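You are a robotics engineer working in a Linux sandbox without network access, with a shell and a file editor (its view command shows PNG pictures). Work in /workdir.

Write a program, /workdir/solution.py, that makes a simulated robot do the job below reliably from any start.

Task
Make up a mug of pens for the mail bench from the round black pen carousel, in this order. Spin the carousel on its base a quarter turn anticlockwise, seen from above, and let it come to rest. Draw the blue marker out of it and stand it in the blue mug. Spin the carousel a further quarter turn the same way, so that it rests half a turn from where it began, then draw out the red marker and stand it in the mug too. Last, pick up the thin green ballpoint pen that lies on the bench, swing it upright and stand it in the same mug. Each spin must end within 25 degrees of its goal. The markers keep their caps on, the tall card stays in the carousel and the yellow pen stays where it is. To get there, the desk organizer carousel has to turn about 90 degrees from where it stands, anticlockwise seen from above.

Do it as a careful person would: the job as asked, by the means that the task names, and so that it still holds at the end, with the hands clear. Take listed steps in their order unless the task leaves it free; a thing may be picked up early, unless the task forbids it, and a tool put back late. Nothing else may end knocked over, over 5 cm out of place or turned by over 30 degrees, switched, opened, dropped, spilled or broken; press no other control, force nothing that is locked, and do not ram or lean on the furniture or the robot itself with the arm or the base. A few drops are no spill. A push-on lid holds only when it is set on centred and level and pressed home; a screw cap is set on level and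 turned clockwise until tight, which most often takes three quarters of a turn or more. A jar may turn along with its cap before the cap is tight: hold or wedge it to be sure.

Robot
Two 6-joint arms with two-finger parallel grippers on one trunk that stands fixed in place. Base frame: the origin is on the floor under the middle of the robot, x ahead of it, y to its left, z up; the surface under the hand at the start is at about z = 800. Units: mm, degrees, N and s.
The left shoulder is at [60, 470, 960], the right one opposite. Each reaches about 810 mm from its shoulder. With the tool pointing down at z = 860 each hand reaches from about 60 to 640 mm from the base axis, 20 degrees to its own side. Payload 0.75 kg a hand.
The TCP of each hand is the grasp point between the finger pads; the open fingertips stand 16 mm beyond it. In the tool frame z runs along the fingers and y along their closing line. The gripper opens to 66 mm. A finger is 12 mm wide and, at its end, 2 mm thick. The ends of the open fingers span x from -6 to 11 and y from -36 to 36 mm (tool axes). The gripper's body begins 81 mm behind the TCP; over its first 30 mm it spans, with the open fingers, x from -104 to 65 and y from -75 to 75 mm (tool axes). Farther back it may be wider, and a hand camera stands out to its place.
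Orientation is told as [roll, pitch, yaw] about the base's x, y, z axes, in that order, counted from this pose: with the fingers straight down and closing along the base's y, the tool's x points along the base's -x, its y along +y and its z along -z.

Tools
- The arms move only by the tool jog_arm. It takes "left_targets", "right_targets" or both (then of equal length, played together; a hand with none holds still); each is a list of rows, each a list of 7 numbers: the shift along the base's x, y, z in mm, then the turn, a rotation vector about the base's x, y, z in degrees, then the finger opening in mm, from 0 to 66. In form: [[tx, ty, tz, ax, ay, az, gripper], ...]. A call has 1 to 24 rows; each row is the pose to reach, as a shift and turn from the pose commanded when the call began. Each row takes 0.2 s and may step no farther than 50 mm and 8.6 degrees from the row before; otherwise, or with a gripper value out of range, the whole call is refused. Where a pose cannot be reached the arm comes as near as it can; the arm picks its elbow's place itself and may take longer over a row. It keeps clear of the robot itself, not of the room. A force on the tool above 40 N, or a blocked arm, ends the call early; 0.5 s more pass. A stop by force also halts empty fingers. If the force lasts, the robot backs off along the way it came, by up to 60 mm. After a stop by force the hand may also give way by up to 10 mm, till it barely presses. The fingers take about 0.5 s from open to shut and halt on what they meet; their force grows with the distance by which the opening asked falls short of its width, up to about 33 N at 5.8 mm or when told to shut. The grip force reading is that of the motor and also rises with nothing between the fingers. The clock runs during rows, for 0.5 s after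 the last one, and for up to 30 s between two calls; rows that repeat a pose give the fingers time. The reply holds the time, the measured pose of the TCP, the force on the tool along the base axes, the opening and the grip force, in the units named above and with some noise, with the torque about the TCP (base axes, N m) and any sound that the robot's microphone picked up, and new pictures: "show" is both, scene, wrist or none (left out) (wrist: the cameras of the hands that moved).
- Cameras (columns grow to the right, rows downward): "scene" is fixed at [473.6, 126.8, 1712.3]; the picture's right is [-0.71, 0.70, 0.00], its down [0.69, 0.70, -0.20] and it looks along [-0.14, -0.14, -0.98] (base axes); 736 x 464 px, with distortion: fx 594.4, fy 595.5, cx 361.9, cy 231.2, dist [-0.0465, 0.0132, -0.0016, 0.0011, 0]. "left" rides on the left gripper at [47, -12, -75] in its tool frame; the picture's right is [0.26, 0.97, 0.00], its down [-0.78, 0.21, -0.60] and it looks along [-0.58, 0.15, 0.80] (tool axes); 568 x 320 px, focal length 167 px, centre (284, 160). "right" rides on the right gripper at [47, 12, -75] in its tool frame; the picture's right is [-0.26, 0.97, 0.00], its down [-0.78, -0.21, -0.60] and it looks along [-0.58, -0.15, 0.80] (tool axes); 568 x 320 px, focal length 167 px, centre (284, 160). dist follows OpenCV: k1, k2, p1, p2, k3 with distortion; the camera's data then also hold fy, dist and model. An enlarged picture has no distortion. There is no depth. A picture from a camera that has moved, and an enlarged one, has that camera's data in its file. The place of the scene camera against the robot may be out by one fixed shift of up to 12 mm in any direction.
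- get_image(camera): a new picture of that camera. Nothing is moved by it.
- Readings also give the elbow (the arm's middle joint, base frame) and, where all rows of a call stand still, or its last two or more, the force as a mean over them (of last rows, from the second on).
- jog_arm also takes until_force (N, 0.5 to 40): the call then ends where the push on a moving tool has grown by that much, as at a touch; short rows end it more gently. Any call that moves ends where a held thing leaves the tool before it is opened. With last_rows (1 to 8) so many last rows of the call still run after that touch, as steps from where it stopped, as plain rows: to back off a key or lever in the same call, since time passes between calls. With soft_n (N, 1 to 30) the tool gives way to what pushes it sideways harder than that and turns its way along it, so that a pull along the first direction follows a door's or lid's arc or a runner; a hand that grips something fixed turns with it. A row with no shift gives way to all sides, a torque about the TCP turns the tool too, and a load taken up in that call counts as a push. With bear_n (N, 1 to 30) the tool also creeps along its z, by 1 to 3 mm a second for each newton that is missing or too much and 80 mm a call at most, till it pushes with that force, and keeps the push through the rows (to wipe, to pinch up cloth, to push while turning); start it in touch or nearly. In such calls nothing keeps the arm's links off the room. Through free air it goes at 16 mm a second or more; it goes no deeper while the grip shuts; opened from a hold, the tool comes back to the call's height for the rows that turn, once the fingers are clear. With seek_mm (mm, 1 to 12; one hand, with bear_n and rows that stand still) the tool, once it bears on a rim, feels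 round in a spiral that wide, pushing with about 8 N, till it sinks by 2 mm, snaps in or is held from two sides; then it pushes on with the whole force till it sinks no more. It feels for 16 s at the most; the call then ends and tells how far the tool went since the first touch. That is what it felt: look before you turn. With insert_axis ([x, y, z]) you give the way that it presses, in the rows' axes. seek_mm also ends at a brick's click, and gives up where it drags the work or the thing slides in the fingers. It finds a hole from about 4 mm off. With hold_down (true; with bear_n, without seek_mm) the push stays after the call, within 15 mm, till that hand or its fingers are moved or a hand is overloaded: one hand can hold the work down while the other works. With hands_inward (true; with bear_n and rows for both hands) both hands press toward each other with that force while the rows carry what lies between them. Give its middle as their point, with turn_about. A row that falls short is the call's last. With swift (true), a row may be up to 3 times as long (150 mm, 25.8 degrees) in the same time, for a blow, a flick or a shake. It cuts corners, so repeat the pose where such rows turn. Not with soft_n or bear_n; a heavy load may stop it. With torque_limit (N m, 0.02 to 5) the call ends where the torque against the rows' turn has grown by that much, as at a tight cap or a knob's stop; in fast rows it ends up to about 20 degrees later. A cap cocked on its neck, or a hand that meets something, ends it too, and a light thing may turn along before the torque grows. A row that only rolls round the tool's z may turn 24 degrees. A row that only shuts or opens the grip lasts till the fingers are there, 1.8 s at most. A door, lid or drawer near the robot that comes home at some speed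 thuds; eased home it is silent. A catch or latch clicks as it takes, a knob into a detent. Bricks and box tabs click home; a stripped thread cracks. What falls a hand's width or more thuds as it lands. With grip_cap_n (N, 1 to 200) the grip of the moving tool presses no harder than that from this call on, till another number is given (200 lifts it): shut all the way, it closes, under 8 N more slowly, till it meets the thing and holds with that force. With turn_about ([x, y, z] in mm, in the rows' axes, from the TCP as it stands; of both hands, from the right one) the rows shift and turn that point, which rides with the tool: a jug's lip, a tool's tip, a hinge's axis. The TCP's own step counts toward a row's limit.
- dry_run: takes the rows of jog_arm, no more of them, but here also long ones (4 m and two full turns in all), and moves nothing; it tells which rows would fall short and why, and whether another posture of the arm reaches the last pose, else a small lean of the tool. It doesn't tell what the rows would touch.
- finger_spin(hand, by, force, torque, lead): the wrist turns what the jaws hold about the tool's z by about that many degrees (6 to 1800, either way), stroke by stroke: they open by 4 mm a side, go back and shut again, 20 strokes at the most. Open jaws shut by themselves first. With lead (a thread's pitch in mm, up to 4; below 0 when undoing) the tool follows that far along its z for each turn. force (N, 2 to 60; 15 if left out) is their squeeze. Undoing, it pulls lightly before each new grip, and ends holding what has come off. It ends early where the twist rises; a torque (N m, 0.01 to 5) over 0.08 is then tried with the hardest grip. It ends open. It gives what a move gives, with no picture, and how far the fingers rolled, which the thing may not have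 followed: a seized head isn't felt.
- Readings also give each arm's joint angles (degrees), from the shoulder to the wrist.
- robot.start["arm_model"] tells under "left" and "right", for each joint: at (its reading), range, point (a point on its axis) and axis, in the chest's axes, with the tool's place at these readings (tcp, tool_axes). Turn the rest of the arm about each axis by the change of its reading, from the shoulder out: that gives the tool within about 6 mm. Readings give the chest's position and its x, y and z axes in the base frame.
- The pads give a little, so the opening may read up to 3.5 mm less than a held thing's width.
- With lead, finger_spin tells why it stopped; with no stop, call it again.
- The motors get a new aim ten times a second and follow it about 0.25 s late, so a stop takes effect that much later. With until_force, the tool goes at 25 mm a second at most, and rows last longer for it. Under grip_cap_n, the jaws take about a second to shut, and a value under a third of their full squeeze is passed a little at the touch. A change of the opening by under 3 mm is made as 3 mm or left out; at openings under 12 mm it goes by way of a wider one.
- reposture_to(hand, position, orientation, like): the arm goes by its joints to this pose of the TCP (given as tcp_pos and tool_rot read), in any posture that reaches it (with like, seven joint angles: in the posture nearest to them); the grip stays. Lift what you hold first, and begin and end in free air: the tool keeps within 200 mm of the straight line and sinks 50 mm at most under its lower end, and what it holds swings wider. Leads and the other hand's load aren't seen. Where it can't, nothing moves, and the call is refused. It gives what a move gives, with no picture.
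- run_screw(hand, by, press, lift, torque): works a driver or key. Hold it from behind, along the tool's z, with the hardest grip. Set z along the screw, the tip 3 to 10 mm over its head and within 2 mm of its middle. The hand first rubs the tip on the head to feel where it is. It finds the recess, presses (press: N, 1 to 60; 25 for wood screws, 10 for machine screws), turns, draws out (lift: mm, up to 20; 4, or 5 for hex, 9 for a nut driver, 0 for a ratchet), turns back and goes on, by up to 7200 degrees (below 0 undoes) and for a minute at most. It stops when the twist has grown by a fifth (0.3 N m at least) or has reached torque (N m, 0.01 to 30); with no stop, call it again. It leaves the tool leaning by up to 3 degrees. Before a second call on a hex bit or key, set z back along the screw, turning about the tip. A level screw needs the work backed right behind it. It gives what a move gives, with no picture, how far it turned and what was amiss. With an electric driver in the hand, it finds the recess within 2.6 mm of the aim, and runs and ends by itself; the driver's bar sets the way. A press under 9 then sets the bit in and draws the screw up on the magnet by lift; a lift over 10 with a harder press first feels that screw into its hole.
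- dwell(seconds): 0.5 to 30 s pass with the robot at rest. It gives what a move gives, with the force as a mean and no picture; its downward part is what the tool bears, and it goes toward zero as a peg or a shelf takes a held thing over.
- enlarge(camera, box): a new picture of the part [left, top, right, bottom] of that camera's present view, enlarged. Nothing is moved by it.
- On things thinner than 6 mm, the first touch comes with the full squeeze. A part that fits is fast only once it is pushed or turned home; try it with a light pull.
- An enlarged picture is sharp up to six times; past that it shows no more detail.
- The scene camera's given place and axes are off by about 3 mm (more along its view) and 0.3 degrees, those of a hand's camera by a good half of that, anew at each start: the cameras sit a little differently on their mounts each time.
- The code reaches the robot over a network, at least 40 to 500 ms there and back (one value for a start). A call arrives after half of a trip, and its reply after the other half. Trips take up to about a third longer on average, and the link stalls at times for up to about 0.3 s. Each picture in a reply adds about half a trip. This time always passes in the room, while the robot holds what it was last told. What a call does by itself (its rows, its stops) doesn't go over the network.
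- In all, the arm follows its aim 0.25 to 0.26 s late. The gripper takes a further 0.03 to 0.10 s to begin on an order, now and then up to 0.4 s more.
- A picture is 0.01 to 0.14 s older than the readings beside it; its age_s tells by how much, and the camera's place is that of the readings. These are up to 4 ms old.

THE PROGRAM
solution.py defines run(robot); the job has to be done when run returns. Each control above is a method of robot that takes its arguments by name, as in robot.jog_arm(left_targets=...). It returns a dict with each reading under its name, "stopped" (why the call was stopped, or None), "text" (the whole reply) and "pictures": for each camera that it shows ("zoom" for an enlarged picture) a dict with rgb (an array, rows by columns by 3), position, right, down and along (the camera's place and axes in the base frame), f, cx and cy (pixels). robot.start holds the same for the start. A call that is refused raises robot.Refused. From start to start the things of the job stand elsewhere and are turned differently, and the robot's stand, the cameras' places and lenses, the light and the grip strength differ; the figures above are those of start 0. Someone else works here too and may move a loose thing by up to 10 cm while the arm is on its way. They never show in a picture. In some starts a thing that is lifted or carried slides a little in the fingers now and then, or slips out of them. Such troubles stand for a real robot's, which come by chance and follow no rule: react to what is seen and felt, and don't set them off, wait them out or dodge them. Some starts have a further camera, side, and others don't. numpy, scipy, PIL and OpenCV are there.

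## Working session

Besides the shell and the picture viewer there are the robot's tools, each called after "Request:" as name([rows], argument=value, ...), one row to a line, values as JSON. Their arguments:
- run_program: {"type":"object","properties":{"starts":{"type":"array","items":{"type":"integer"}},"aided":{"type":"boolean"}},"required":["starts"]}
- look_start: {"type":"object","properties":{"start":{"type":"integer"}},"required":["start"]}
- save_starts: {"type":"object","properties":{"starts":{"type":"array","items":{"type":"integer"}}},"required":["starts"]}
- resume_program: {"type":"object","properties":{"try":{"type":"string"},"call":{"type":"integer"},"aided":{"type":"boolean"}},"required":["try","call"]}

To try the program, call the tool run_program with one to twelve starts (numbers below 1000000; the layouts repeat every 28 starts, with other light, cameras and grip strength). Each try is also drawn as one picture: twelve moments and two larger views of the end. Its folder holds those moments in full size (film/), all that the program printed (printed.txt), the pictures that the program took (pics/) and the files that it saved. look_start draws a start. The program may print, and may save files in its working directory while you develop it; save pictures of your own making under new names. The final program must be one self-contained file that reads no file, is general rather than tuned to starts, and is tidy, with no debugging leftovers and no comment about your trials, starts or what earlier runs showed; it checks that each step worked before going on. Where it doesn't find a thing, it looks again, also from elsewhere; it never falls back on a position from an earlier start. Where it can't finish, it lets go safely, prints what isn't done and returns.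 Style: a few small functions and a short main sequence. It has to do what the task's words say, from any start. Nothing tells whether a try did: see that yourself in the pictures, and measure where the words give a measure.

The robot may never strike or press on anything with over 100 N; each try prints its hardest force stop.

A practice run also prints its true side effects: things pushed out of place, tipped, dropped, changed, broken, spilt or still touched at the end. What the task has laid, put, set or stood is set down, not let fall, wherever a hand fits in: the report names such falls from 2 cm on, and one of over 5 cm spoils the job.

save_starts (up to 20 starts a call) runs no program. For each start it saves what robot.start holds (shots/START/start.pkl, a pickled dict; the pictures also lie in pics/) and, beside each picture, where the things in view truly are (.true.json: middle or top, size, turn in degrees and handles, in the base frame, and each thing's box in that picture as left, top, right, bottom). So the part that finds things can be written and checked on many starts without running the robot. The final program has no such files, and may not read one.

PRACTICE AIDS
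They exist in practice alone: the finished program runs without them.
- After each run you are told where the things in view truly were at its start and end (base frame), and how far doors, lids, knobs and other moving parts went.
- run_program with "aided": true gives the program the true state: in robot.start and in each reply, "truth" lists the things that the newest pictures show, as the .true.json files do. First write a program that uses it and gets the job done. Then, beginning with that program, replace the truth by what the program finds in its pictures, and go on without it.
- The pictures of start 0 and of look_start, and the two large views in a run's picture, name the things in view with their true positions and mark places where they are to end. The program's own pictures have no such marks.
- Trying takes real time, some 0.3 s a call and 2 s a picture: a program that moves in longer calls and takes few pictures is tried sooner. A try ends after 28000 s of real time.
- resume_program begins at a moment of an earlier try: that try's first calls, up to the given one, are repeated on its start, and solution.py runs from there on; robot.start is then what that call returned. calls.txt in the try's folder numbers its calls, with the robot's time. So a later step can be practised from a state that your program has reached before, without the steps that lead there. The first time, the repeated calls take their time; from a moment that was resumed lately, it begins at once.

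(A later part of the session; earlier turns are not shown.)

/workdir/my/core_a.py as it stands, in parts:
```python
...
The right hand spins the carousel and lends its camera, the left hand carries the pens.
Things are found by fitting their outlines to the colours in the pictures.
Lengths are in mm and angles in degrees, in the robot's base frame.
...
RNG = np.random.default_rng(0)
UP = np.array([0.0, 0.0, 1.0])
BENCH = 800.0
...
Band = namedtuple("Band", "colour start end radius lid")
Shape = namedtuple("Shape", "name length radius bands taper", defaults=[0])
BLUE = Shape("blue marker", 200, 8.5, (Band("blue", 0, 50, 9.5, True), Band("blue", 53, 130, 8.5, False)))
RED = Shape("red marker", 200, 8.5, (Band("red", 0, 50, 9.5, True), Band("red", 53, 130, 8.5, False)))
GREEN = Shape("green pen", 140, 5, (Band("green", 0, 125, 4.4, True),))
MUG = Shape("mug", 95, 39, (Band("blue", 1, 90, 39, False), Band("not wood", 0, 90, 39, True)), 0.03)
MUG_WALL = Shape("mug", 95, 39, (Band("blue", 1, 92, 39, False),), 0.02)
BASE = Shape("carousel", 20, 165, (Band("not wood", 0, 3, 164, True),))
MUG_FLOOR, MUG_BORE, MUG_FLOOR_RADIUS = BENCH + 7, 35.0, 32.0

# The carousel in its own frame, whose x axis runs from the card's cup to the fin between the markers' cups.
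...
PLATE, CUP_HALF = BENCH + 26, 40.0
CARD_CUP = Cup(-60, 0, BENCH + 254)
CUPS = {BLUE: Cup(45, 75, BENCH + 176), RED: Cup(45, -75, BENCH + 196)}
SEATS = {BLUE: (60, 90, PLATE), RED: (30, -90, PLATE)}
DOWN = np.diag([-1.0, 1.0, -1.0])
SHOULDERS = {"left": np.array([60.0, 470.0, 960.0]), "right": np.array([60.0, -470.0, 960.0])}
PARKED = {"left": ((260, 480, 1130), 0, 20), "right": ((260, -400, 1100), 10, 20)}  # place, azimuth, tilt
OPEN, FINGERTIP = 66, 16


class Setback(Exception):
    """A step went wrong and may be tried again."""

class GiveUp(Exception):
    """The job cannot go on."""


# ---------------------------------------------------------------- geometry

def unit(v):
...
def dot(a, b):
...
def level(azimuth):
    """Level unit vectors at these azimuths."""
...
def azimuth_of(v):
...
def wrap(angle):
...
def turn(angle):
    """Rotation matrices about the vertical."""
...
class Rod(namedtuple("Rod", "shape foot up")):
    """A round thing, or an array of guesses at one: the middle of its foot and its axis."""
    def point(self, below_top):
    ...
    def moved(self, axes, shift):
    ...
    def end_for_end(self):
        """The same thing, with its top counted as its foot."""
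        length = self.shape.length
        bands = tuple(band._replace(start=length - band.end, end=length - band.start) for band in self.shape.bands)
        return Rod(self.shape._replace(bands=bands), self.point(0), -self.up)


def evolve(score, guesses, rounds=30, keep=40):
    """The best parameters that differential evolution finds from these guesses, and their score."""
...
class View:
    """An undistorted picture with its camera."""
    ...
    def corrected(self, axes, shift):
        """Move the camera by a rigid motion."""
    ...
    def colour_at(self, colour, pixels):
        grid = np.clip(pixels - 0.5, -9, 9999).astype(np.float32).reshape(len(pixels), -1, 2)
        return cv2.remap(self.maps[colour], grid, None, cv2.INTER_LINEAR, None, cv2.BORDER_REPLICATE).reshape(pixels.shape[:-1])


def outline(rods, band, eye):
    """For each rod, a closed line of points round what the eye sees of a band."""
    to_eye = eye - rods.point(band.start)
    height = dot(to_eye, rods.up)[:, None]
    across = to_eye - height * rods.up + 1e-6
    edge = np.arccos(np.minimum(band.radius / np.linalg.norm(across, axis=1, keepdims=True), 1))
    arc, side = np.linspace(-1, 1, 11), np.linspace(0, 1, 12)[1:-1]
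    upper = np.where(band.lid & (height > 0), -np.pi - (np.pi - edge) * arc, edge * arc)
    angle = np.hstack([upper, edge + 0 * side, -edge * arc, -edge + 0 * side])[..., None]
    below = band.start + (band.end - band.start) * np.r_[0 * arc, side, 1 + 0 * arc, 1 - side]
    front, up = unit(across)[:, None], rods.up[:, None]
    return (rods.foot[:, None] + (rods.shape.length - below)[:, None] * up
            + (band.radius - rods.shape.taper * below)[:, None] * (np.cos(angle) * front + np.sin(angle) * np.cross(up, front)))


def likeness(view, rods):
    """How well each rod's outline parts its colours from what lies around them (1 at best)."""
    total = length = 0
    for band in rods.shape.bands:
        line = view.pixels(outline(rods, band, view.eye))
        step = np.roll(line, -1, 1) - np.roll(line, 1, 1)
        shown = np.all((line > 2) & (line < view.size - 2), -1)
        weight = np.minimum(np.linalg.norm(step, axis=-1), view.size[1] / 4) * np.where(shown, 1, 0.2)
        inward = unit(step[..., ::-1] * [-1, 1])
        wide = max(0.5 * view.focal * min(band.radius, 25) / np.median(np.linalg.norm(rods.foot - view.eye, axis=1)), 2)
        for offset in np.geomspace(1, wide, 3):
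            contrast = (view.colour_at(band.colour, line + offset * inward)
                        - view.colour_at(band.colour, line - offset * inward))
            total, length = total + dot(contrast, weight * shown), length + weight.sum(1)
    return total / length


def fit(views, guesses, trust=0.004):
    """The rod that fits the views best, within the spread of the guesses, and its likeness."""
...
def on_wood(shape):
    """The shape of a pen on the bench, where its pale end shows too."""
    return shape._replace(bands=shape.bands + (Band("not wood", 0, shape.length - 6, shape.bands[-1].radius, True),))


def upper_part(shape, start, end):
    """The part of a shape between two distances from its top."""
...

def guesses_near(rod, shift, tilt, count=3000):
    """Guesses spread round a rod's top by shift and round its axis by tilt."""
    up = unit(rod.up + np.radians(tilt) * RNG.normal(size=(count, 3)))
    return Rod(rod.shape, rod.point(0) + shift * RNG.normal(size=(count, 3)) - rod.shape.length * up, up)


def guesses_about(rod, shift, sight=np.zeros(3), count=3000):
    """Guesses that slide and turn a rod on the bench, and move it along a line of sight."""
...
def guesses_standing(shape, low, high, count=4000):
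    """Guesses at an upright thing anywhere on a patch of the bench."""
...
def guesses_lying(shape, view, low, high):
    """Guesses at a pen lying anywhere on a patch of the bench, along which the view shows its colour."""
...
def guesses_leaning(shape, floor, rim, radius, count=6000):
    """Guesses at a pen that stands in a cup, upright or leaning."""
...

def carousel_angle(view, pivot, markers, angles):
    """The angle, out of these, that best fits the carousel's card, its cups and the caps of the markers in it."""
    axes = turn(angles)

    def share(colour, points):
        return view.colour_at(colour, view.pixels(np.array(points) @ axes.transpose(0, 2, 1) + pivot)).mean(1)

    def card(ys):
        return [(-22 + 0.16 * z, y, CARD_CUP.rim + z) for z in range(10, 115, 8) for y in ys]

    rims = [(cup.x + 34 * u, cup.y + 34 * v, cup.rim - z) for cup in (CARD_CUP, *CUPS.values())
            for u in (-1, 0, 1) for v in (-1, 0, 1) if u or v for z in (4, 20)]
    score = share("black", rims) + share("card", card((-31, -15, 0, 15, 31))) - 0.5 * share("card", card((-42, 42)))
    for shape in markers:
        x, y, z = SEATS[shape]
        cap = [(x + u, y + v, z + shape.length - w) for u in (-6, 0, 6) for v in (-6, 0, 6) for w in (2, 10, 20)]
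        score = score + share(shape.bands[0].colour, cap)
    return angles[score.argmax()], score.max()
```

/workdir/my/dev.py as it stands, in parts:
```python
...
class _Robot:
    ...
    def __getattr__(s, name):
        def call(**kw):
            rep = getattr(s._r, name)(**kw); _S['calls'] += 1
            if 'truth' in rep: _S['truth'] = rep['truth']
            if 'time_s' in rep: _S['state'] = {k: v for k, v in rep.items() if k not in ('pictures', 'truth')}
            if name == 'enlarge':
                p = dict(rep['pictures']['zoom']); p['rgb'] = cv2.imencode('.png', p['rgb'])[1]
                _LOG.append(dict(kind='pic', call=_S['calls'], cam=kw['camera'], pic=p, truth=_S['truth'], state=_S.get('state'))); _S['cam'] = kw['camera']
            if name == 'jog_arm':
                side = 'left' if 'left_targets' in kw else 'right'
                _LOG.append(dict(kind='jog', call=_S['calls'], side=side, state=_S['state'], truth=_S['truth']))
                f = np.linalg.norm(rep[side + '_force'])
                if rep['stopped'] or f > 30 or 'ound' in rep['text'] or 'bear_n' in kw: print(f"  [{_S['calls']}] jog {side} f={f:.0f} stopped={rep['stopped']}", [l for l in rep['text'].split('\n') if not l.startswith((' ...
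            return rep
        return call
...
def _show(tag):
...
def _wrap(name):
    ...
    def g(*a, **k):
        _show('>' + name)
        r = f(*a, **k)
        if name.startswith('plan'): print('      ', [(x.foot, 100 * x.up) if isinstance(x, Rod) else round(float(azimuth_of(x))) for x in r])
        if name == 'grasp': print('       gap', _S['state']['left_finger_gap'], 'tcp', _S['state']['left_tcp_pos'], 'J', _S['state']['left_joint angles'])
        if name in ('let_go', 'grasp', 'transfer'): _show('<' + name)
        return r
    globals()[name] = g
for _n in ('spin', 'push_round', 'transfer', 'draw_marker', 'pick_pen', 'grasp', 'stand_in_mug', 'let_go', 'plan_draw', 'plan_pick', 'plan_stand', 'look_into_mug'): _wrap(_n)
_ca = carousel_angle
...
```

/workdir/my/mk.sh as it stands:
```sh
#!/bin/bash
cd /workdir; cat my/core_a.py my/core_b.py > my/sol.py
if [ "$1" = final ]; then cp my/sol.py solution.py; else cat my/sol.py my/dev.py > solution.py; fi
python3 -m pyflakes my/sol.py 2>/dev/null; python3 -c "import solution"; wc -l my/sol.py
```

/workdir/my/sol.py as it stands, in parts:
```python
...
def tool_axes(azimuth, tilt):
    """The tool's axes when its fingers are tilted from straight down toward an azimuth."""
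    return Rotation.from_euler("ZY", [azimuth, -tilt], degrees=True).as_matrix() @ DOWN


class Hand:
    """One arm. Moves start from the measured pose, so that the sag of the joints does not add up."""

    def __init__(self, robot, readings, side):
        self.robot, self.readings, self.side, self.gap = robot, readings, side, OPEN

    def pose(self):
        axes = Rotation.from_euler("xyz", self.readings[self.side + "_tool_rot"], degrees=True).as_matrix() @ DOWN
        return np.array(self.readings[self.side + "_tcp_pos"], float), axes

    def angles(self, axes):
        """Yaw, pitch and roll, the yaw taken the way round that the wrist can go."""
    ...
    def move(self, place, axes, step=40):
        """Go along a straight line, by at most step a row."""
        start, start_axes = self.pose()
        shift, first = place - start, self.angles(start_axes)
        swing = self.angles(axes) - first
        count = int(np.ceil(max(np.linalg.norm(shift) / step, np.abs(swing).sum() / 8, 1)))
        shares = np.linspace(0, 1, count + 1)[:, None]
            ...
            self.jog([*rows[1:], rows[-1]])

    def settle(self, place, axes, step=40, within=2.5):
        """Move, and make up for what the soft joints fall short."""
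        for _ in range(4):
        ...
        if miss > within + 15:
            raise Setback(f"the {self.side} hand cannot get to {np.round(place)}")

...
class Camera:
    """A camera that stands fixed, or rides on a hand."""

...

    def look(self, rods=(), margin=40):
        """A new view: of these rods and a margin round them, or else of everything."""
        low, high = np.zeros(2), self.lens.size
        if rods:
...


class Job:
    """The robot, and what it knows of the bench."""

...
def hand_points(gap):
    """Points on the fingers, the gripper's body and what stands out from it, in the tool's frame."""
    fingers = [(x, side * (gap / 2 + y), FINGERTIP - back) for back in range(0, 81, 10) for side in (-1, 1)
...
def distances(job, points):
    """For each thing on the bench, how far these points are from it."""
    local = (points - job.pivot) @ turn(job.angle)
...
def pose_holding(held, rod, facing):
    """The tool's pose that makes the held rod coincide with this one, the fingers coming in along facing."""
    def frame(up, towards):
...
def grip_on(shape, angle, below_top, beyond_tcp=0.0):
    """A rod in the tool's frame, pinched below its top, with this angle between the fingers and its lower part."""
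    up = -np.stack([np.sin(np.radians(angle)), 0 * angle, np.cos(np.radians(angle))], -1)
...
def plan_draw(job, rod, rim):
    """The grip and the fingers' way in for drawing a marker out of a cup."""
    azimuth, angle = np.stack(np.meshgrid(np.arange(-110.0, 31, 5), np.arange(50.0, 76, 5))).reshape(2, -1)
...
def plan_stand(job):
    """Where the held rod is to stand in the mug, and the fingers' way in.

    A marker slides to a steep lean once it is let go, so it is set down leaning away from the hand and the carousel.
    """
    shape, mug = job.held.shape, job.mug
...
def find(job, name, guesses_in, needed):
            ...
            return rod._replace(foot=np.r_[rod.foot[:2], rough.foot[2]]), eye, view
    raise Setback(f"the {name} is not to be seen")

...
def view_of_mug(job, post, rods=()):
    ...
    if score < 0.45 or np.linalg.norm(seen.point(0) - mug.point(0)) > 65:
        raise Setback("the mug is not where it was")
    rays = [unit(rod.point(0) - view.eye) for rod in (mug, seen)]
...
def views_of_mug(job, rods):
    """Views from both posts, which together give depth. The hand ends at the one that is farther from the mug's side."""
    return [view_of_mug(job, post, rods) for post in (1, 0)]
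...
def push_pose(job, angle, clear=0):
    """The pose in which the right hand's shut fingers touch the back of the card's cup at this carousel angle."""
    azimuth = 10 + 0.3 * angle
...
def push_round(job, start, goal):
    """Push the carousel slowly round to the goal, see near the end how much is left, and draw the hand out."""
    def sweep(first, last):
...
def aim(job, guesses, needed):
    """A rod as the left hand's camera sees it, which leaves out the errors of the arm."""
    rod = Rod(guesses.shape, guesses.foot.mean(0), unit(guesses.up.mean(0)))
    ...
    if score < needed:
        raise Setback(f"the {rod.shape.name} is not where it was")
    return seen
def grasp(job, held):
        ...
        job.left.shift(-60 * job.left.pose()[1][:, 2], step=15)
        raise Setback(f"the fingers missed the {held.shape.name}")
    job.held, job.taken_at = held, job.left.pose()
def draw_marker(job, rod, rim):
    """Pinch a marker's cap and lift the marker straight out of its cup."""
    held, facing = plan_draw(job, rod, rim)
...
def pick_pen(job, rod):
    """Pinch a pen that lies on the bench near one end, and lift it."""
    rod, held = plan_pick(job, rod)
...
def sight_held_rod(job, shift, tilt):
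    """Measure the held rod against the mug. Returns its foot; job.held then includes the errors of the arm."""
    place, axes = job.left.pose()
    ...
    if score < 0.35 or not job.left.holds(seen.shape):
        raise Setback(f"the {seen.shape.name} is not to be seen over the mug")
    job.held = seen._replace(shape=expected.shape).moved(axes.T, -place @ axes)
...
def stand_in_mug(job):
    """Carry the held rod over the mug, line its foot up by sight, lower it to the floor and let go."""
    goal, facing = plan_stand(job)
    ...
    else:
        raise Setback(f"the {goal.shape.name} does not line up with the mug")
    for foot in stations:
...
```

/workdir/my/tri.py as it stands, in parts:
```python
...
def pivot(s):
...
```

```bash
cd /workdir/my && cp core_a.py core_a_v1.py && cp core_b.py core_b_v1.py && python3 - <<'EOF'
s=open('core_a.py').read()
def rep(a,b):
    global s
    assert s.count(a)==1,(a,s.count(a)); s=s.replace(a,b)
rep('''GREEN = Shape("green pen", 140, 5, (Band("green", 0, 125, 4.4, True),))
MUG = Shape("mug", 95, 39, (Band("blue", 1, 90, 39, False), Band("not wood", 0, 90, 39, True)), 0.03)
MUG_WALL = Shape("mug", 95, 39, (Band("blue", 1, 92, 39, False),), 0.02)
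''','''GREEN = Shape("green pen", 140, 5, (Band("green", 7.5, 132.5, 4.4, True),))  # either end may be the top
MUG = Shape("mug", 95, 39, (Band("not wood", 0, 90, 39, True),), 0.03)  # as seen from above
MUG_WALL = Shape("mug", 95, 39, (Band("blue", 1, 91, 38.5, False),), 0.04)  # as seen from the side
''')
rep('''MUG_FLOOR, MUG_BORE, MUG_FLOOR_RADIUS = BENCH + 7, 35.0, 32.0
''','''MUG_FLOOR, MUG_RIM, MUG_FLOOR_RADIUS, MUG_BORE = BENCH + 7, BENCH + MUG.length, 32.0, 35.0
''')
rep('''PARKED = {"left": ((260, 480, 1130), 0, 20), "right": ((260, -400, 1100), 10, 20)}  # place, azimuth, tilt
''','''PARKED = {"left": ((260, 480, 1130), 0, 20), "right": ((260, -400, 1100), 10, 20)}  # place, azimuth, tilt
LOOKOUTS = (((230, -60, 1080), 60, 25), ((230, -200, 1080), 40, 25), ((230, 40, 1080), 45, 25))
''')
rep('''class GiveUp(Exception):
    """The job cannot go on."""


''','')
rep('''        bands = tuple(band._replace(start=length - band.end, end=length - band.start) for band in self.shape.bands)
        return Rod(self.shape._replace(bands=bands), self.point(0), -self.up)
''','''        bands = [band._replace(start=length - band.end, end=length - band.start) for band in self.shape.bands]
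        return Rod(self.shape._replace(bands=tuple(bands)), self.point(0), -self.up)
''')
rep('''        return cv2.remap(self.maps[colour], grid, None, cv2.INTER_LINEAR, None, cv2.BORDER_REPLICATE).reshape(pixels.shape[:-1])
''','''        values = cv2.remap(self.maps[colour], grid, None, cv2.INTER_LINEAR, None, cv2.BORDER_REPLICATE)
        return values.reshape(pixels.shape[:-1])
''')
rep('''    return (rods.foot[:, None] + (rods.shape.length - below)[:, None] * up
            + (band.radius - rods.shape.taper * below)[:, None] * (np.cos(angle) * front + np.sin(angle) * np.cross(up, front)))
''','''    outward = np.cos(angle) * front + np.sin(angle) * np.cross(up, front)
    return (rods.foot[:, None] + (rods.shape.length - below)[:, None] * up
            + (band.radius - rods.shape.taper * below)[:, None] * outward)
''')
rep('''    total = length = 0
''','''    scale = view.focal / np.median(np.linalg.norm(rods.foot - view.eye, axis=1))
    total = length = 0
''')
rep(''' * np.where(shown, 1, 0.2)
''','''
''')
rep('''        wide = max(0.5 * view.focal * min(band.radius, 25) / np.median(np.linalg.norm(rods.foot - view.eye, axis=1)), 2)
        for offset in np.geomspace(1, wide, 3):
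''','''        for offset in np.geomspace(1, max(0.5 * scale * min(band.radius, 25), 2), 3):
''')
rep('''    """The shape of a pen on the bench, where its pale end shows too."""
    return shape._replace(bands=shape.bands + (Band("not wood", 0, shape.length - 6, shape.bands[-1].radius, True),))
''','''    """The shape of a pen on the bench, where its pale parts show too."""
    tip = shape.bands[0].start
    return shape._replace(bands=shape.bands + (Band("not wood", tip, shape.length - tip, shape.bands[-1].radius, True),))
''')
rep('''def guesses_near(rod, shift, tilt, count=3000):
    """Guesses spread round a rod's top by shift and round its axis by tilt."""
''','''def guesses_near(rod, shift, tilt, count=3000):
    """Guesses that shift a rod's top and tilt its axis by about this much."""
''')
rep('''    return angles[score.argmax()], score.max()
''','''    return angles[score.argmax()]
''')
open('core_a.py','w').write(s)
EOF
cat > core_b.py <<'EOF'


# ---------------------------------------------------------------- the robot

def tool_axes(azimuth, tilt):
    """The tool's axes when its fingers are tilted from straight down toward an azimuth."""
    return Rotation.from_euler("ZY", [azimuth, -tilt], degrees=True).as_matrix() @ DOWN


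def pose_at(place, azimuth, tilt):
    return np.array(place, float), tool_axes(azimuth, tilt)


class Hand:
    """One arm. Moves start from the measured pose, so that the sag of the joints does not add up."""

    def __init__(self, robot, readings, side):
        self.robot, self.readings, self.side, self.gap = robot, readings, side, OPEN

    def pose(self):
        axes = Rotation.from_euler("xyz", self.readings[self.side + "_tool_rot"], degrees=True).as_matrix() @ DOWN
        return np.array(self.readings[self.side + "_tcp_pos"], float), axes

    def is_at(self, place):
        return np.linalg.norm(self.pose()[0] - place) < 20

    def holds(self, shape):
        return self.gap == 0 and abs(self.readings[self.side + "_finger_gap"] - 2 * shape.radius) < 5

    def swing(self, axes, shares):
        """The rotations at these shares of the way to new axes, the way round that the wrist can go; and the angle."""
        ahead = azimuth_of(np.array([380.0, 100.0, 0.0]) - SHOULDERS[self.side])
        first, last = ends = Rotation.from_matrix([self.pose()[1] @ DOWN, axes @ DOWN]).as_euler("ZXY", degrees=True)
        ends[:, 0] = wrap(ends[:, 0] - ahead) + ahead
        turns = Rotation.from_euler("ZXY", first + np.outer(shares, last - first), degrees=True)
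        return turns, np.abs(last - first).sum()

    def jog(self, rows, **options):
        rows = [[float(value) for value in (*row, self.gap)] for row in rows]
        self.readings.update(self.robot.jog_arm(**{self.side + "_targets": rows}, show="none", **options))
        if self.readings["stopped"]:
            raise Setback(self.readings["stopped"])

    def move(self, place, axes, step=40):
        """Go along a straight line, by at most step a row."""
        shift = place - self.pose()[0]
        count = int(np.ceil(max(np.linalg.norm(shift) / step, self.swing(axes, 0)[1] / 8, 1)))
        shares = np.linspace(0, 1, count + 1)
        turns, _ = self.swing(axes, shares)
        for i in range(0, count, 23):
            rows = np.c_[np.outer(shares - shares[i], shift), (turns * turns[i].inv()).as_rotvec(degrees=True)]
            rows = rows[i + 1:i + 24]
            self.jog([*rows, rows[-1]])

    def settle(self, place, axes, step=40, within=2.5):
        """Move, and make up for what the soft joints fall short."""
        for _ in range(4):
            self.move(place, axes, step)
            reached, reached_axes = self.pose()
            miss = max(np.linalg.norm(reached - place), 100 * Rotation.from_matrix(reached_axes @ axes.T).magnitude())
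            if miss < within:
                return
        if miss > within + 15:
            raise Setback(f"the {self.side} hand cannot get to {np.round(place)}")

    def shift(self, by, step=40):
        place, axes = self.pose()
        self.move(place + by, axes, step)

    def touch(self, way):
        """Creep this way until the hand, or what it holds, bears lightly on something."""
        self.jog(np.zeros((12, 6)), bear_n=2, insert_axis=[float(value) for value in way])

    def set_gap(self, gap):
        if gap != self.gap:
            self.gap = gap
            self.jog(np.zeros((5, 6)))

    def stand_at(self, place, azimuth, tilt):
        if not self.is_at(place):
            self.settle(*pose_at(place, azimuth, tilt), within=20)

    def park(self):
        self.stand_at(*PARKED[self.side])


class Camera:
    """A camera that stands fixed, or rides on a hand."""

    def __init__(self, robot, name, hand=None):
        self.robot, self.name, self.fixed = robot, name, hand is None
        self.mount = hand.pose if hand else lambda: (np.zeros(3), np.eye(3))
        place, axes = self.mount()
        self.lens = View(robot.start["pictures"][name]).corrected(axes.T, -place @ axes)

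    def look(self, rods=(), margin=40):
        """A new view: of these rods and a margin round them, or else of everything."""
        low, high = np.zeros(2), self.lens.size
        if rods:
            place, axes = self.mount()
            points = [rod.point(s) + (margin + rod.shape.radius) * way
                      for rod in rods for s in (0, rod.shape.length) for way in (*np.eye(3), *-np.eye(3))]
            pixels = self.lens.pixels((np.array(points) - place) @ axes)
            low, high = np.clip(pixels.min(0), 0, high - 60), np.clip(pixels.max(0), 60, high)
        box = [int(value) for value in (*low, *high)]
        return View(self.robot.enlarge(camera=self.name, box=box)["pictures"]["zoom"])


class Job:
    """The robot, and what it knows of the bench."""

    def __init__(self, robot):
        readings = dict(robot.start)
        self.setbacks = (Setback, robot.Refused)
        self.left, self.right = Hand(robot, readings, "left"), Hand(robot, readings, "right")
        self.left_eye, self.right_eye = Camera(robot, "left", self.left), Camera(robot, "right", self.right)
        self.fixed_eyes = [Camera(robot, name) for name in ("scene", "side") if name in robot.start["pictures"]]
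        self.pivot = self.angle = self.first_angle = self.carousel_eye = self.mug = None
        self.mug_seen = {}    # by the right hand's post: where the mug's mouth appeared from there
        self.taken = {}       # by name: the shapes of the pens taken so far, with the gripped end as top
        self.in_mug = {}      # by name: the rod as last seen
        self.held = None      # the rod in the left hand, in the tool's frame
        self.taken_at = None  # the pose in which it was gripped


# ---------------------------------------------------------------- planning

def hand_points(gap):
    """Points on the fingers, the gripper's body and what stands out from it, in the tool's frame."""
    fingers = [(x, side * (gap / 2 + y), FINGERTIP - back) for back in range(0, 81, 10) for side in (-1, 1)
               for y in (0, min(42, 2 + 0.6 * back)) for x in (-6 - 0.12 * back, 11 + 0.1 * back)]
    wide = max(55, gap / 2 + 42)
    boxes = [((-30, -wide, -125), (35, wide, -72)), ((-104, -22, -130), (-55, 22, -81)),
             ((30, -25, -105), (65, 25, -72)), ((-32, -32, -230), (32, 32, -130))]
    grid = np.stack(np.meshgrid((0, 0.5, 1), (0, 0.25, 0.5, 0.75, 1), (0, 0.5, 1)), -1).reshape(-1, 3)
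    return np.vstack([fingers] + [low + grid * np.subtract(high, low) for low, high in boxes])


def distance_to_box(points, middle, half):
    beyond = np.abs(points - middle) - half
    return np.linalg.norm(np.maximum(beyond, 0), axis=-1) + np.minimum(beyond.max(-1), 0)


def distance_to_drum(points, middle, radius, top):
    return np.maximum(np.linalg.norm((points - middle)[..., :2], axis=-1) - radius, points[..., 2] - top)


def distance_to_rod(points, rod):
    along = np.clip(dot(points - rod.foot, rod.up), rod.shape.radius, rod.shape.length - rod.shape.radius)
    return np.linalg.norm(points - rod.foot - along[..., None] * rod.up, axis=-1) - rod.shape.radius


def distances(job, points):
    """For each thing on the bench, how far these points are from it."""
    local = (points - job.pivot) @ turn(job.angle)
    for cup in (CARD_CUP, *CUPS.values()):
        half = np.array([CUP_HALF, CUP_HALF, cup.rim - BENCH])
        yield distance_to_box(local, (cup.x, cup.y, BENCH), half - 10) - 10  # with rounded corners
    slopes = local @ np.array([[0.55, 0.95], [0, 0], [0.84, 0.31]]) - (890, 384)
    yield np.maximum(distance_to_box(local, (65, 0, BENCH), (70, 27, 246)), slopes.max(-1))  # the fin
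    yield distance_to_box(local, (-13, 0, BENCH), (11, 35, 372))  # the card
    yield distance_to_drum(points, job.pivot, BASE.radius, PLATE)
    yield distance_to_drum(points, job.mug.foot, MUG.radius, MUG_RIM)
    yield distance_to_drum(points, job.mug.foot, MUG.radius + 30, MUG_RIM - 15).clip(0) + 5  # wherever its handle is
    for rod in job.in_mug.values():
        yield distance_to_rod(points, rod)


def lack(value, wanted):
    return np.maximum(wanted - value, 0) ** 2


def strain(place, axes):
    """The cost of left-hand poses that stretch the arm out, or straighten, overbend or wind up its wrist."""
    to_wrist = place - WRIST * axes[..., 2] - SHOULDERS["left"]
    reach, way = np.linalg.norm(to_wrist, axis=-1, keepdims=True), unit(to_wrist)
    elbow = to_wrist / 2 + np.sqrt(np.maximum(LIMB ** 2 - reach ** 2 / 4, 0)) * unit(UP - way[..., 2:] * way)
    bend = np.degrees(np.arccos(np.clip(dot(unit(to_wrist - elbow), axes[..., 2]), -1, 1)))
    wound = np.abs(wrap(azimuth_of(axes[..., 1]) - 90 - azimuth_of(way)))
    return lack(REACH, reach[..., 0]) + lack(bend, 22) + lack(110, bend) + lack(145, wound)


def hand_cost(job, place, axes, gap, shifts):
    """The cost of left-hand poses, each taken with all these shifts: strain, and nearness to things."""
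    places = [place + shift for shift in shifts]
    points = np.hstack([at[:, None] + hand_points(gap) @ axes.transpose(0, 2, 1) for at in places])
    return (sum(lack(distance.min(1), 22) for distance in distances(job, points))
            + np.max([strain(at, axes) for at in places], 0))


def plan_route(job, place, axes):
    """The pose by way of which the left hand, and what it holds, gets to this pose with most room and least strain."""
    start = job.left.pose()[0]
    vias = RNG.uniform((200, 0, min(start[2], place[2]), 0), (480, 480, 1180, 1), (150, 4))  # place, share of the turn
    shares = np.linspace(0, 1, 8)[1:, None, None] ** 1.5
    path = np.concatenate([end + shares * (vias - end) for end in (np.r_[start, 0], np.r_[place, 1])]).reshape(-1, 4)
    turns = job.left.swing(axes, path[:, 3])[0].as_matrix() @ DOWN
    carried = [job.held.point(s) for s in np.linspace(0, job.held.shape.length, 9)] if job.held else []
    points = path[:, None, :3] + np.vstack([hand_points(job.left.gap)[::3], *carried]) @ turns.transpose(0, 2, 1)
    cost = sum(lack(distance.min(1), 50) for distance in (*distances(job, points), points[..., 2] - BENCH))
    cost = (cost + 4 * strain(path[:, :3], turns)).reshape(-1, len(vias)).sum(0)
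    best = vias[np.argmin(cost + sum(np.linalg.norm(vias[:, :3] - end, axis=1) for end in (start, place)))]
    return best[:3], job.left.swing(axes, best[3])[0].as_matrix()[0] @ DOWN


def pose_holding(held, rod, facing):
    """The tool's pose that makes the held rod coincide with this one, the fingers coming in along facing."""
    def frame(up, towards):
        front = unit(towards - dot(towards, up)[..., None] * up)
        return np.stack([front, np.cross(up, front), up + 0 * front], -1)

    axes = frame(rod.up, facing) @ frame(held.up, UP).swapaxes(-1, -2)
    return rod.foot - (axes @ held.foot[..., None])[..., 0], axes


def grip_on(shape, angle, below_top, beyond_tcp=0.0):
    """A rod in the tool's frame, pinched below its top, with this angle between the fingers and its lower part."""
    up = -np.stack([np.sin(np.radians(angle)), 0 * angle, np.cos(np.radians(angle))], -1)
    return Rod(shape, np.multiply.outer(beyond_tcp, UP) - (shape.length - below_top) * up, up)


def plan_draw(job, rod, rim):
    """The grip and the fingers' way in for drawing a marker out of a cup."""
    azimuth, angle = np.stack(np.meshgrid(np.arange(-110.0, 31, 5), np.arange(50.0, 76, 5))).reshape(2, -1)
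    below_top = np.clip(rod.point(0)[2] - rim - 21, 9, 20)
    place, axes = pose_holding(grip_on(rod.shape, angle, below_top), rod, level(azimuth))
    cost = hand_cost(job, place, axes, 46, (0, -70 * axes[..., 2], (rim + 35 - PLATE) * UP))
    best = np.argmin(cost + 0.5 * (angle - 60) ** 2)
    return grip_on(rod.shape, angle[best], below_top), level(azimuth[best])


def plan_pick(job, rod):
    """The pen with the end to grip as its top, and the grip. That end is the freer one, or by choice a marker's cap."""
    angle = np.arange(56.0, 90, 3)
    beyond_tcp = (FINGERTIP + 1 - rod.shape.radius) / np.sin(np.radians(angle))
    plans = []
    for end, extra in ((rod, 0), (rod.end_for_end(), 300 * (rod.shape in CUPS))):
        place, axes = pose_holding(grip_on(end.shape, angle, 28, beyond_tcp), end, -UP)
        back = -70 * axes[..., 2]
        cost = hand_cost(job, place, axes, 36, (0, back, back + 60 * UP)) + 0.5 * (angle - 65) ** 2
        best = cost.argmin()
        plans.append((cost[best] + extra, end, grip_on(end.shape, angle[best], 28, beyond_tcp[best])))
    return min(plans, key=lambda plan: plan[0])[1:]


def way_into_mug(mug, rod):
    """The stations of a rod's foot: over the mug's mouth, inside it, over its spot, and just short of the floor."""
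    entry = (rod.foot + mug.foot) / 2 * (1, 1, 0) + MUG_RIM * UP
    return entry + 28 * UP, entry - 12 * UP, rod.foot + 55 * UP, rod.foot + 15 * UP


def plan_stand(job):
    """Where the held rod is to stand in the mug, and the fingers' way in.

    A marker slides to a steep lean once it is let go, so it is set down leaning away from the hand and the carousel.
    """
    shape, mug = job.held.shape, job.mug

    def unpack(p):
        foot = mug.foot * (1, 1, 0) + np.c_[p[:, :2], np.full(len(p), MUG_FLOOR + 5)]
        return Rod(shape, foot, unit(np.c_[p[:, 2:4], np.full(len(p), 100)])), level(p[:, 4])

    def score(p):
        rods, facing = unpack(p)
        over, *stations = way_into_mug(mug, rods)
        cost = hand_cost(job, *pose_holding(job.held, rods, facing), 32, (0, over - rods.foot)) + 0.02 * p[:, 4] ** 2
        line = rods.up[:, None] * np.linspace(0, shape.length, 21)[:, None]
        for other in job.in_mug.values():
            gaps = [distance_to_rod(foot[:, None] + line, other).min(1) for foot in stations]
            cost += 4 * lack(np.min(gaps, 0) - shape.radius, 9)
        for height, bore in ((0, MUG_FLOOR_RADIUS), (MUG.length - 10, MUG_BORE)):
            off_middle = (rods.foot + rods.up * height / rods.up[:, 2:] - mug.foot)[:, :2]
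            cost += 4 * lack(bore - shape.radius - np.linalg.norm(off_middle, axis=1), 9)
        if shape is not GREEN:
            lean = rods.up * (1, 1, 0)
            cost += 0.3 * lack(100 * dot(lean, facing), 28) + 0.1 * lack(30, abs(wrap(azimuth_of(lean) - p[:, 4])))
            cost += lack(distance_to_drum(mug.foot + 85 * unit(lean), job.pivot, 150, PLATE), 35)
        return -cost

    guesses = RNG.uniform((-22, -22, -40, -40, -80), (22, 22, 40, 40, 40), (600, 5))  # foot, lean in %, azimuth
    rods, facing = unpack(evolve(score, guesses, rounds=14, keep=25)[0][None])
    return Rod(shape, rods.foot[0], rods.up[0]), facing[0]


# ---------------------------------------------------------------- finding things

def eyes(job):
    """The fixed cameras, then the right hand's from several places."""
    yield from job.fixed_eyes
    for lookout in LOOKOUTS:
        job.right.stand_at(*lookout)
        yield job.right_eye


def find(job, name, guesses_for, needed):
    """Search the bench with one camera after another. Returns the thing and the camera that shows it."""
    for eye in eyes(job):
        view = eye.look()
        rough, _ = fit([view], guesses_for(eye, view))
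        view = eye.look([rough])
        # A hand's camera is poorly aimed, so the distance that the bench gives for a thing is open to doubt.
        rod, score = fit([view], guesses_about(rough, 8, (0 if eye.fixed else 0.1) * (rough.foot - view.eye)))
        if score > needed:
            return rod._replace(foot=np.r_[rod.foot[:2], rough.foot[2]]), eye
    raise Setback(f"the {name} is not to be seen")


def view_of_carousel(job):
    """A view of the carousel, and the markers that have not been taken out of it."""
    view = job.carousel_eye.look([Rod(BASE._replace(length=330), job.pivot + BENCH * UP, UP)], margin=10)
    return view, [shape for shape in CUPS if shape.name not in job.taken]


def find_carousel(job):
    base, job.carousel_eye = find(job, BASE.name, lambda *_: guesses_standing(BASE, (380, -250), (720, 200)), 0.18)
    job.pivot = base.foot * (1, 1, 0)
    job.angle = carousel_angle(*view_of_carousel(job), job.pivot, np.arange(-90.0, 270.0))
    if job.first_angle is None:
        job.first_angle = job.angle


def watch_carousel(job, expected):
    """With the right hand at the carousel: check that it stands where it stood, and tell its angle."""
    if not job.carousel_eye.fixed:
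        return expected
    view, markers = view_of_carousel(job)
    base, _ = fit([view], guesses_standing(BASE, job.pivot[:2] - 100, job.pivot[:2] + 100, 1500))
    if np.linalg.norm((base.foot - job.pivot)[:2]) > 25:
        raise Setback("the carousel is not where it was")
    return carousel_angle(view, markers, job.pivot, expected + np.arange(-35.0, 36.0))


def find_in_cup(job, shape):
    """A marker in its cup, or None."""
    find_carousel(job)
    cup, axes = CUPS[shape], turn(job.angle)
    seated = Rod(shape, job.pivot + axes @ SEATS[shape], UP)
    guesses = guesses_leaning(upper_part(shape, 0, 50), job.pivot + axes @ (cup.x, cup.y, PLATE), cup.rim, 30)
    for eye in job.fixed_eyes:
        rod, score = fit([eye.look([seated], margin=60)], guesses)
        if score > 0.3:
            return seated if np.linalg.norm(rod.point(0) - seated.point(0)) < 20 else rod._replace(shape=shape)
    return None if shape.name in job.taken else seated


def find_on_bench(job, shape):
    rod, _ = find(job, shape.name, lambda _, view: guesses_lying(shape, view, (200, -200), (620, 480)), 0.45)
    return rod._replace(shape=shape)


def find_mug(job):
    """Find the mug; what stands in it goes along. Returns the camera that shows it."""
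    mug, eye = find(job, MUG.name, lambda eye, _: guesses_standing(MUG if eye.fixed else MUG_WALL, (230, -50), (640, 520)), 0.45)
    job.in_mug = {name: rod.moved(np.eye(3), mug.foot - job.mug.foot) for name, rod in job.in_mug.items()}
    job.mug, job.mug_seen = mug._replace(shape=MUG_WALL), {}
    return eye


def view_of_mug(job, post, rod):
    """A view of the mug and a rod from one of the right hand's posts, aligned by how the mug appears."""
    mug = job.mug
    place, tilt = {"front": ((130, min(mug.foot[1] - 130, 180), 970), 55),
                   "side": ((job.pivot[0] - 280, mug.foot[1] - 260, 1030), 40)}[post]
    job.right.stand_at(place, azimuth_of(mug.foot - place) + 10, tilt)
    view = job.right_eye.look([mug, rod], margin=30)
    seen, score = fit([view], guesses_near(mug, 25, 3))
    if score < 0.45 or np.linalg.norm(seen.point(0) - job.mug_seen.setdefault(post, seen.point(0))) > 25:
        raise Setback("the mug is not where it was")
    rays = [unit(one.point(0) - view.eye) for one in (mug, seen)]
    axes = Rotation.align_vectors([rays[0], UP], [rays[1], seen.up], [100, 1])[0].as_matrix()
    return view.corrected(axes, mug.point(0) - axes @ seen.point(0))


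def views_of_mug(job, rod):
    """Views from both posts, which together give depth."""
    return [view_of_mug(job, post, rod) for post in ("front", "side")]


def survey_mug(job):
    """Find the mug, and see which of the pens that have been let go stand in it, and how."""
    eye = find_mug(job)
    room = Rod(MUG._replace(length=190, radius=60), job.mug.foot, UP)
    views = ([eye.look([room])] if eye.fixed else []) + views_of_mug(job, room)
    floor = job.mug.foot * (1, 1, 0) + MUG_FLOOR * UP
    for shape in job.taken.values():
        if not (job.held and job.held.shape == shape):
            above_rim = upper_part(shape, 0, shape.length - MUG.length)
            rod, score = fit(views, guesses_leaning(above_rim, floor, MUG_RIM, MUG_BORE - shape.radius))
            if score > 0.22:
                job.in_mug[shape.name] = rod._replace(shape=shape)


def aim(job, rod, guesses):
    """A rod as the left hand's camera sees it, which leaves out the errors of the arm."""
    seen, score = fit([job.left_eye.look([rod])], guesses)
    if score < 0.35:
        raise Setback(f"the {rod.shape.name} is not where it was")
    return seen._replace(shape=rod.shape)


def sight_held_rod(job, shift, tilt):
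    """Measure the held rod against the mug. Returns its foot; job.held then includes the errors of the arm."""
    place, axes = job.left.pose()
    expected = job.held.moved(axes, place)
    clear_of_fingers = upper_part(expected.shape, expected.shape.length + dot(job.held.foot, job.held.up) + 12, 999)
    guesses = guesses_near(expected._replace(shape=clear_of_fingers), shift, tilt, 8000)
    seen, score = fit(views_of_mug(job, expected), guesses)
    if score < 0.35 or not job.left.holds(seen.shape):
        raise Setback(f"the {seen.shape.name} is not to be seen over the mug")
    job.held = seen._replace(shape=expected.shape).moved(axes.T, -place @ axes)
    return seen.foot


# ---------------------------------------------------------------- spinning the carousel

def push_pose(job, angle, clear=0):
    """The pose in which the right hand's shut fingers touch the back of the card's cup at this carousel angle."""
    azimuth = 10 + 0.3 * angle
    wedge = 2 + 27 * np.tan(np.radians(np.clip(azimuth - angle + 31, 0, 50)))  # the fingers widen toward the hand
    tip = job.pivot + turn(angle) @ (CARD_CUP.x - 6, CUP_HALF + wedge + clear, CARD_CUP.rim - 32)
    for tilt in range(45, 81, 2):
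        axes = tool_axes(azimuth, tilt)
        if np.linalg.norm(tip - (WRIST + FINGERTIP) * axes[:, 2] - SHOULDERS["right"]) < REACH - 5:
            break
    return tip - FINGERTIP * axes[:, 2], axes


def push_round(job, start, goal):
    """Push the carousel slowly round to the goal, see near the end how much is left, and draw the hand out."""
    def sweep(first, last):
        for angle in np.linspace(first, last, int(abs(last - first) / 15) + 2)[1:]:
            job.right.move(*push_pose(job, angle), step=5)

    job.right.set_gap(0)
    place, axes = push_pose(job, start, clear=25)
    job.right.settle(place - 90 * unit(axes[:, 2] * (1, 1, 0)), axes, within=8)
    watch_carousel(job, start)
    try:
        job.right.settle(place, axes, step=15, within=8)
        job.right.move(*push_pose(job, start), step=5)
        nearly = max(goal - 20, start)
        sweep(start, nearly)
        sweep(nearly, nearly + goal - watch_carousel(job, nearly))
    finally:
        job.right.shift(-90 * unit(job.right.pose()[1][:, 2] * (1, 1, 0)) + 20 * UP, step=15)


def spin(job, turned):
    """True if the carousel rests this far round from where it began; else a try at getting it there."""
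    find_carousel(job)
    left = job.first_angle + turned - job.angle
    if left > 14:
        push_round(job, job.angle, job.angle + left)
    elif left < -22:
        raise Setback("the carousel has turned too far")
    return left <= 14


# ---------------------------------------------------------------- moving the pens

def travel(job, place, axes, within=10):
    """Take the left hand a long way, with the right hand out of its path."""
    job.right.park()
    job.left.move(*plan_route(job, place, axes), step=30 if job.held else 40)
    job.left.settle(place, axes, step=25, within=within)


def withdraw(job):
    """Lift the left hand clear, with what it still holds, and park both hands."""
    hand = job.left
    if job.held and not hand.holds(job.held.shape):
        job.held = None
    if not hand.is_at(PARKED["left"][0]):
        place, axes = hand.pose()
        rod = job.held and job.held.moved(axes, place)
        rise = 1035 - rod.foot[2] if rod and rod.up[2] > 0.7 else min(1090 - place[2], 110)
        hand.shift(max(rise, 0) * UP, step=20)
        if job.mug:
            travel(job, *pose_at(*PARKED["left"]), within=20)
    hand.park()
    job.right.park()
    job.right.set_gap(OPEN)


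def close_in(job, rod, held, facing, guesses_for):
    """Bring the open fingers near a rod, aiming anew on the way. Returns the pose for the grip."""
    place, axes = pose_holding(held, rod, facing)
    travel(job, place - 70 * axes[:, 2], axes)
    for _ in range(4):
        before, rod = rod, aim(job, rod, guesses_for(rod, 18))
        place, axes = pose_holding(held, rod, facing)
        if np.linalg.norm(rod.point(0) - before.point(0)) < 20:
            break
        job.left.settle(place - 70 * axes[:, 2], axes, step=20, within=5)
    job.left.settle(place - 24 * axes[:, 2] + 3 * UP, axes, step=15)
    return pose_holding(held, aim(job, rod, guesses_for(rod, 5)), facing)


def grasp(job, held):
    job.left.set_gap(0)
    if not job.left.holds(held.shape):
        let_go(job, held.shape)
        raise Setback(f"the fingers missed the {held.shape.name}")
    job.held, job.taken_at, job.taken[held.shape.name] = held, job.left.pose(), held.shape


def let_go(job, shape):
    job.held = None
    job.left.set_gap(2 * shape.radius + 14)
    job.left.shift(-60 * job.left.pose()[1][:, 2], step=12)


def draw_marker(job, rod):
    """Pinch a marker's cap and lift the marker straight out of its cup."""
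    rim = CUPS[rod.shape].rim
    held, facing = plan_draw(job, rod, rim)
    above_rim = upper_part(rod.shape, 0, max(rod.point(0)[2] - rim, 15))
    job.left.set_gap(46)
    place, axes = close_in(job, rod, held, facing, lambda rod, doubt: guesses_near(rod._replace(shape=above_rim), doubt, 2))
    job.left.settle(place, axes, step=8)
    grasp(job, held)
    place, axes = job.left.pose()
    job.left.settle(place + (rim + 35 - PLATE) * UP, axes, step=15, within=8)


def pick_pen(job, rod):
    """Pinch a pen that lies on the bench near one end, and lift it."""
    rod, held = plan_pick(job, rod)
    job.left.set_gap(36)
    place, axes = close_in(job, rod, held, -UP, lambda rod, doubt: guesses_about(rod._replace(shape=on_wood(rod.shape)), doubt))
    job.left.settle(place + 11 * UP, axes, step=8)
    job.left.touch(-UP)
    grasp(job, held)
    job.left.shift(80 * UP, step=10)


def stand_in_mug(job):
    """Carry the held rod over the mug, line its foot up by sight, lower it to the floor and let go."""
    goal, facing = plan_stand(job)
    over, *stations = way_into_mug(job.mug, goal)

    def pose_for(foot):
        return pose_holding(job.held, goal._replace(foot=foot), facing)

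    travel(job, *pose_for(over + 90 * UP))
    sight_held_rod(job, 16, 9)
    for near_enough in (6, 8, 10, 12):
        job.left.settle(*pose_for(over), step=12)
        if np.linalg.norm((sight_held_rod(job, 7, 3) - over)[:2]) < near_enough:
            break
    else:
        raise Setback(f"the {goal.shape.name} does not line up with the mug")
    for foot in stations:
        job.left.settle(*pose_for(foot), step=8, within=3)
    job.left.touch(-UP)
    let_go(job, goal.shape)


def transfer(job, shape):
    """True if the pen stands in the mug; else a try at getting it there from wherever it is now."""
    survey_mug(job)
    if shape.name in job.in_mug:
        return True
    if not job.held:
        job.right.park()
        marker = shape in CUPS and find_in_cup(job, shape)
        if marker:
            draw_marker(job, marker)
        else:
            pick_pen(job, find_on_bench(job, shape))
    stand_in_mug(job)
    return False


def put_back(job, _):
    """True if the left hand is empty; else a try at setting its pen down where it was taken from."""
    if not job.held:
        return True
    place, axes = job.taken_at
    travel(job, place + (205 if place[2] > MUG_RIM else 80) * UP, axes, within=3)
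    job.left.settle(place + 15 * UP, axes, step=10)
    job.left.touch(-UP)
    let_go(job, job.held.shape)
    return False


# ---------------------------------------------------------------- the job

STEPS = (("spin the carousel a quarter turn", spin, 90),
         ("stand the blue marker in the mug", transfer, BLUE),
         ("spin the carousel on to half a turn", spin, 180),
         ("stand the red marker in the mug", transfer, RED),
         ("stand the green pen in the mug", transfer, GREEN),
         ("see that the carousel still rests at half a turn", spin, 180))


def insist(job, what, step, goal):
    """Repeat a step, each time from parked hands, until it sees its goal reached. True if it does."""
    for _ in range(7):
        try:
            withdraw(job)
            if step(job, goal):
                return True
        except job.setbacks as setback:
            print(f"Setback while trying to {what}: {setback}")
    return False


def run(robot):
    job = Job(robot)
    for done, step in enumerate(STEPS):
        if not insist(job, *step):
            insist(job, "let go safely", put_back, None)
            print("Not done:", "; ".join(what for what, _, _ in STEPS[done:]))
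            return
    print("Done: the carousel is half a turn round, and both markers and the green pen stand in the mug.")
EOF
python3 - <<'EOF'
s=open('core_a.py').read()
s=s.replace("OPEN, FINGERTIP = 66, 16\n","OPEN, FINGERTIP = 66, 16  # the widest gap; how far the fingertips stand beyond the TCP\nLIMB, WRIST, REACH = 303, 200, 570  # upper arm and forearm; wrist to TCP; shoulder to wrist at most\n")
s=s.replace("def carousel_angle(view, pivot, markers, angles):","def carousel_angle(view, markers, pivot, angles):")
open('core_a.py','w').write(s)
d=open('dev.py').read()
d=d.replace("'spin', 'push_round', 'transfer', 'draw_marker', 'pick_pen', 'grasp', 'stand_in_mug', 'let_go', 'plan_draw', 'plan_pick', 'plan_stand', 'look_into_mug'","'push_round', 'draw_marker', 'pick_pen', 'grasp', 'stand_in_mug', 'let_go', 'plan_draw', 'plan_pick', 'plan_stand', 'survey_mug', 'plan_route'")
d=d.replace("""        if name.startswith('plan'): print""","""        if name == 'plan_route': print('       route', a[0].left.pose()[0], '->', r[0], r[1][:, 2] * 100, '->', a[1])
        elif name.startswith('plan'): print""")
d=d.replace("        _show('>' + name)\n","        if not name.startswith('plan'): _show('>' + name)\n")
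d=d.replace("('let_go', 'grasp', 'transfer')","('let_go', 'grasp')")
d=d.replace("""angle {r[0]:.0f} s={r[1]:.2f} true\"""","""angle {r:.0f} true\"""")
d=d.replace("if rep['stopped'] or f > 30 or 'ound' in rep['text'] or 'bear_n' in kw: print(f\"  [{_S['calls']}] jog {side} f={f:.0f} stopped={rep['stopped']}\", [l for l in rep['text'].split('\\n') if not l.startswith(('left_', 'right_', 'chest', 'time_s'))])",
 "notes = [l for l in rep['text'].split('\\n') if not l.startswith(('left_', 'right_', 'chest', 'time_s', 'left joints allow', 'right joints allow', 'head pan', 'stops so far'))]\n                if rep['stopped'] or f > 33 or notes or 'bear_n' in kw: print(f\"  [{_S['calls']}] jog {side} f={f:.0f}\", notes, np.array(rep[side + '_tcp_pos']) - _S.get('last' + side, 0) if 'bear_n' in kw else '')\n                _S['last' + side] = np.array(rep[side + '_tcp_pos'])")
open('dev.py','w').write(d)
EOF
./mk.sh; awk 'length>120' sol.py
```

```text
873 my/sol.py
    return shape._replace(bands=shape.bands + (Band("not wood", tip, shape.length - tip, shape.bands[-1].radius, True),))
    mug, eye = find(job, MUG.name, lambda eye, _: guesses_standing(MUG if eye.fixed else MUG_WALL, (230, -50), (640, 520)), 0.45)
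    place, axes = close_in(job, rod, held, facing, lambda rod, doubt: guesses_near(rod._replace(shape=above_rim), doubt, 2))
    place, axes = close_in(job, rod, held, -UP, lambda rod, doubt: guesses_about(rod._replace(shape=on_wood(rod.shape)), doubt))
```

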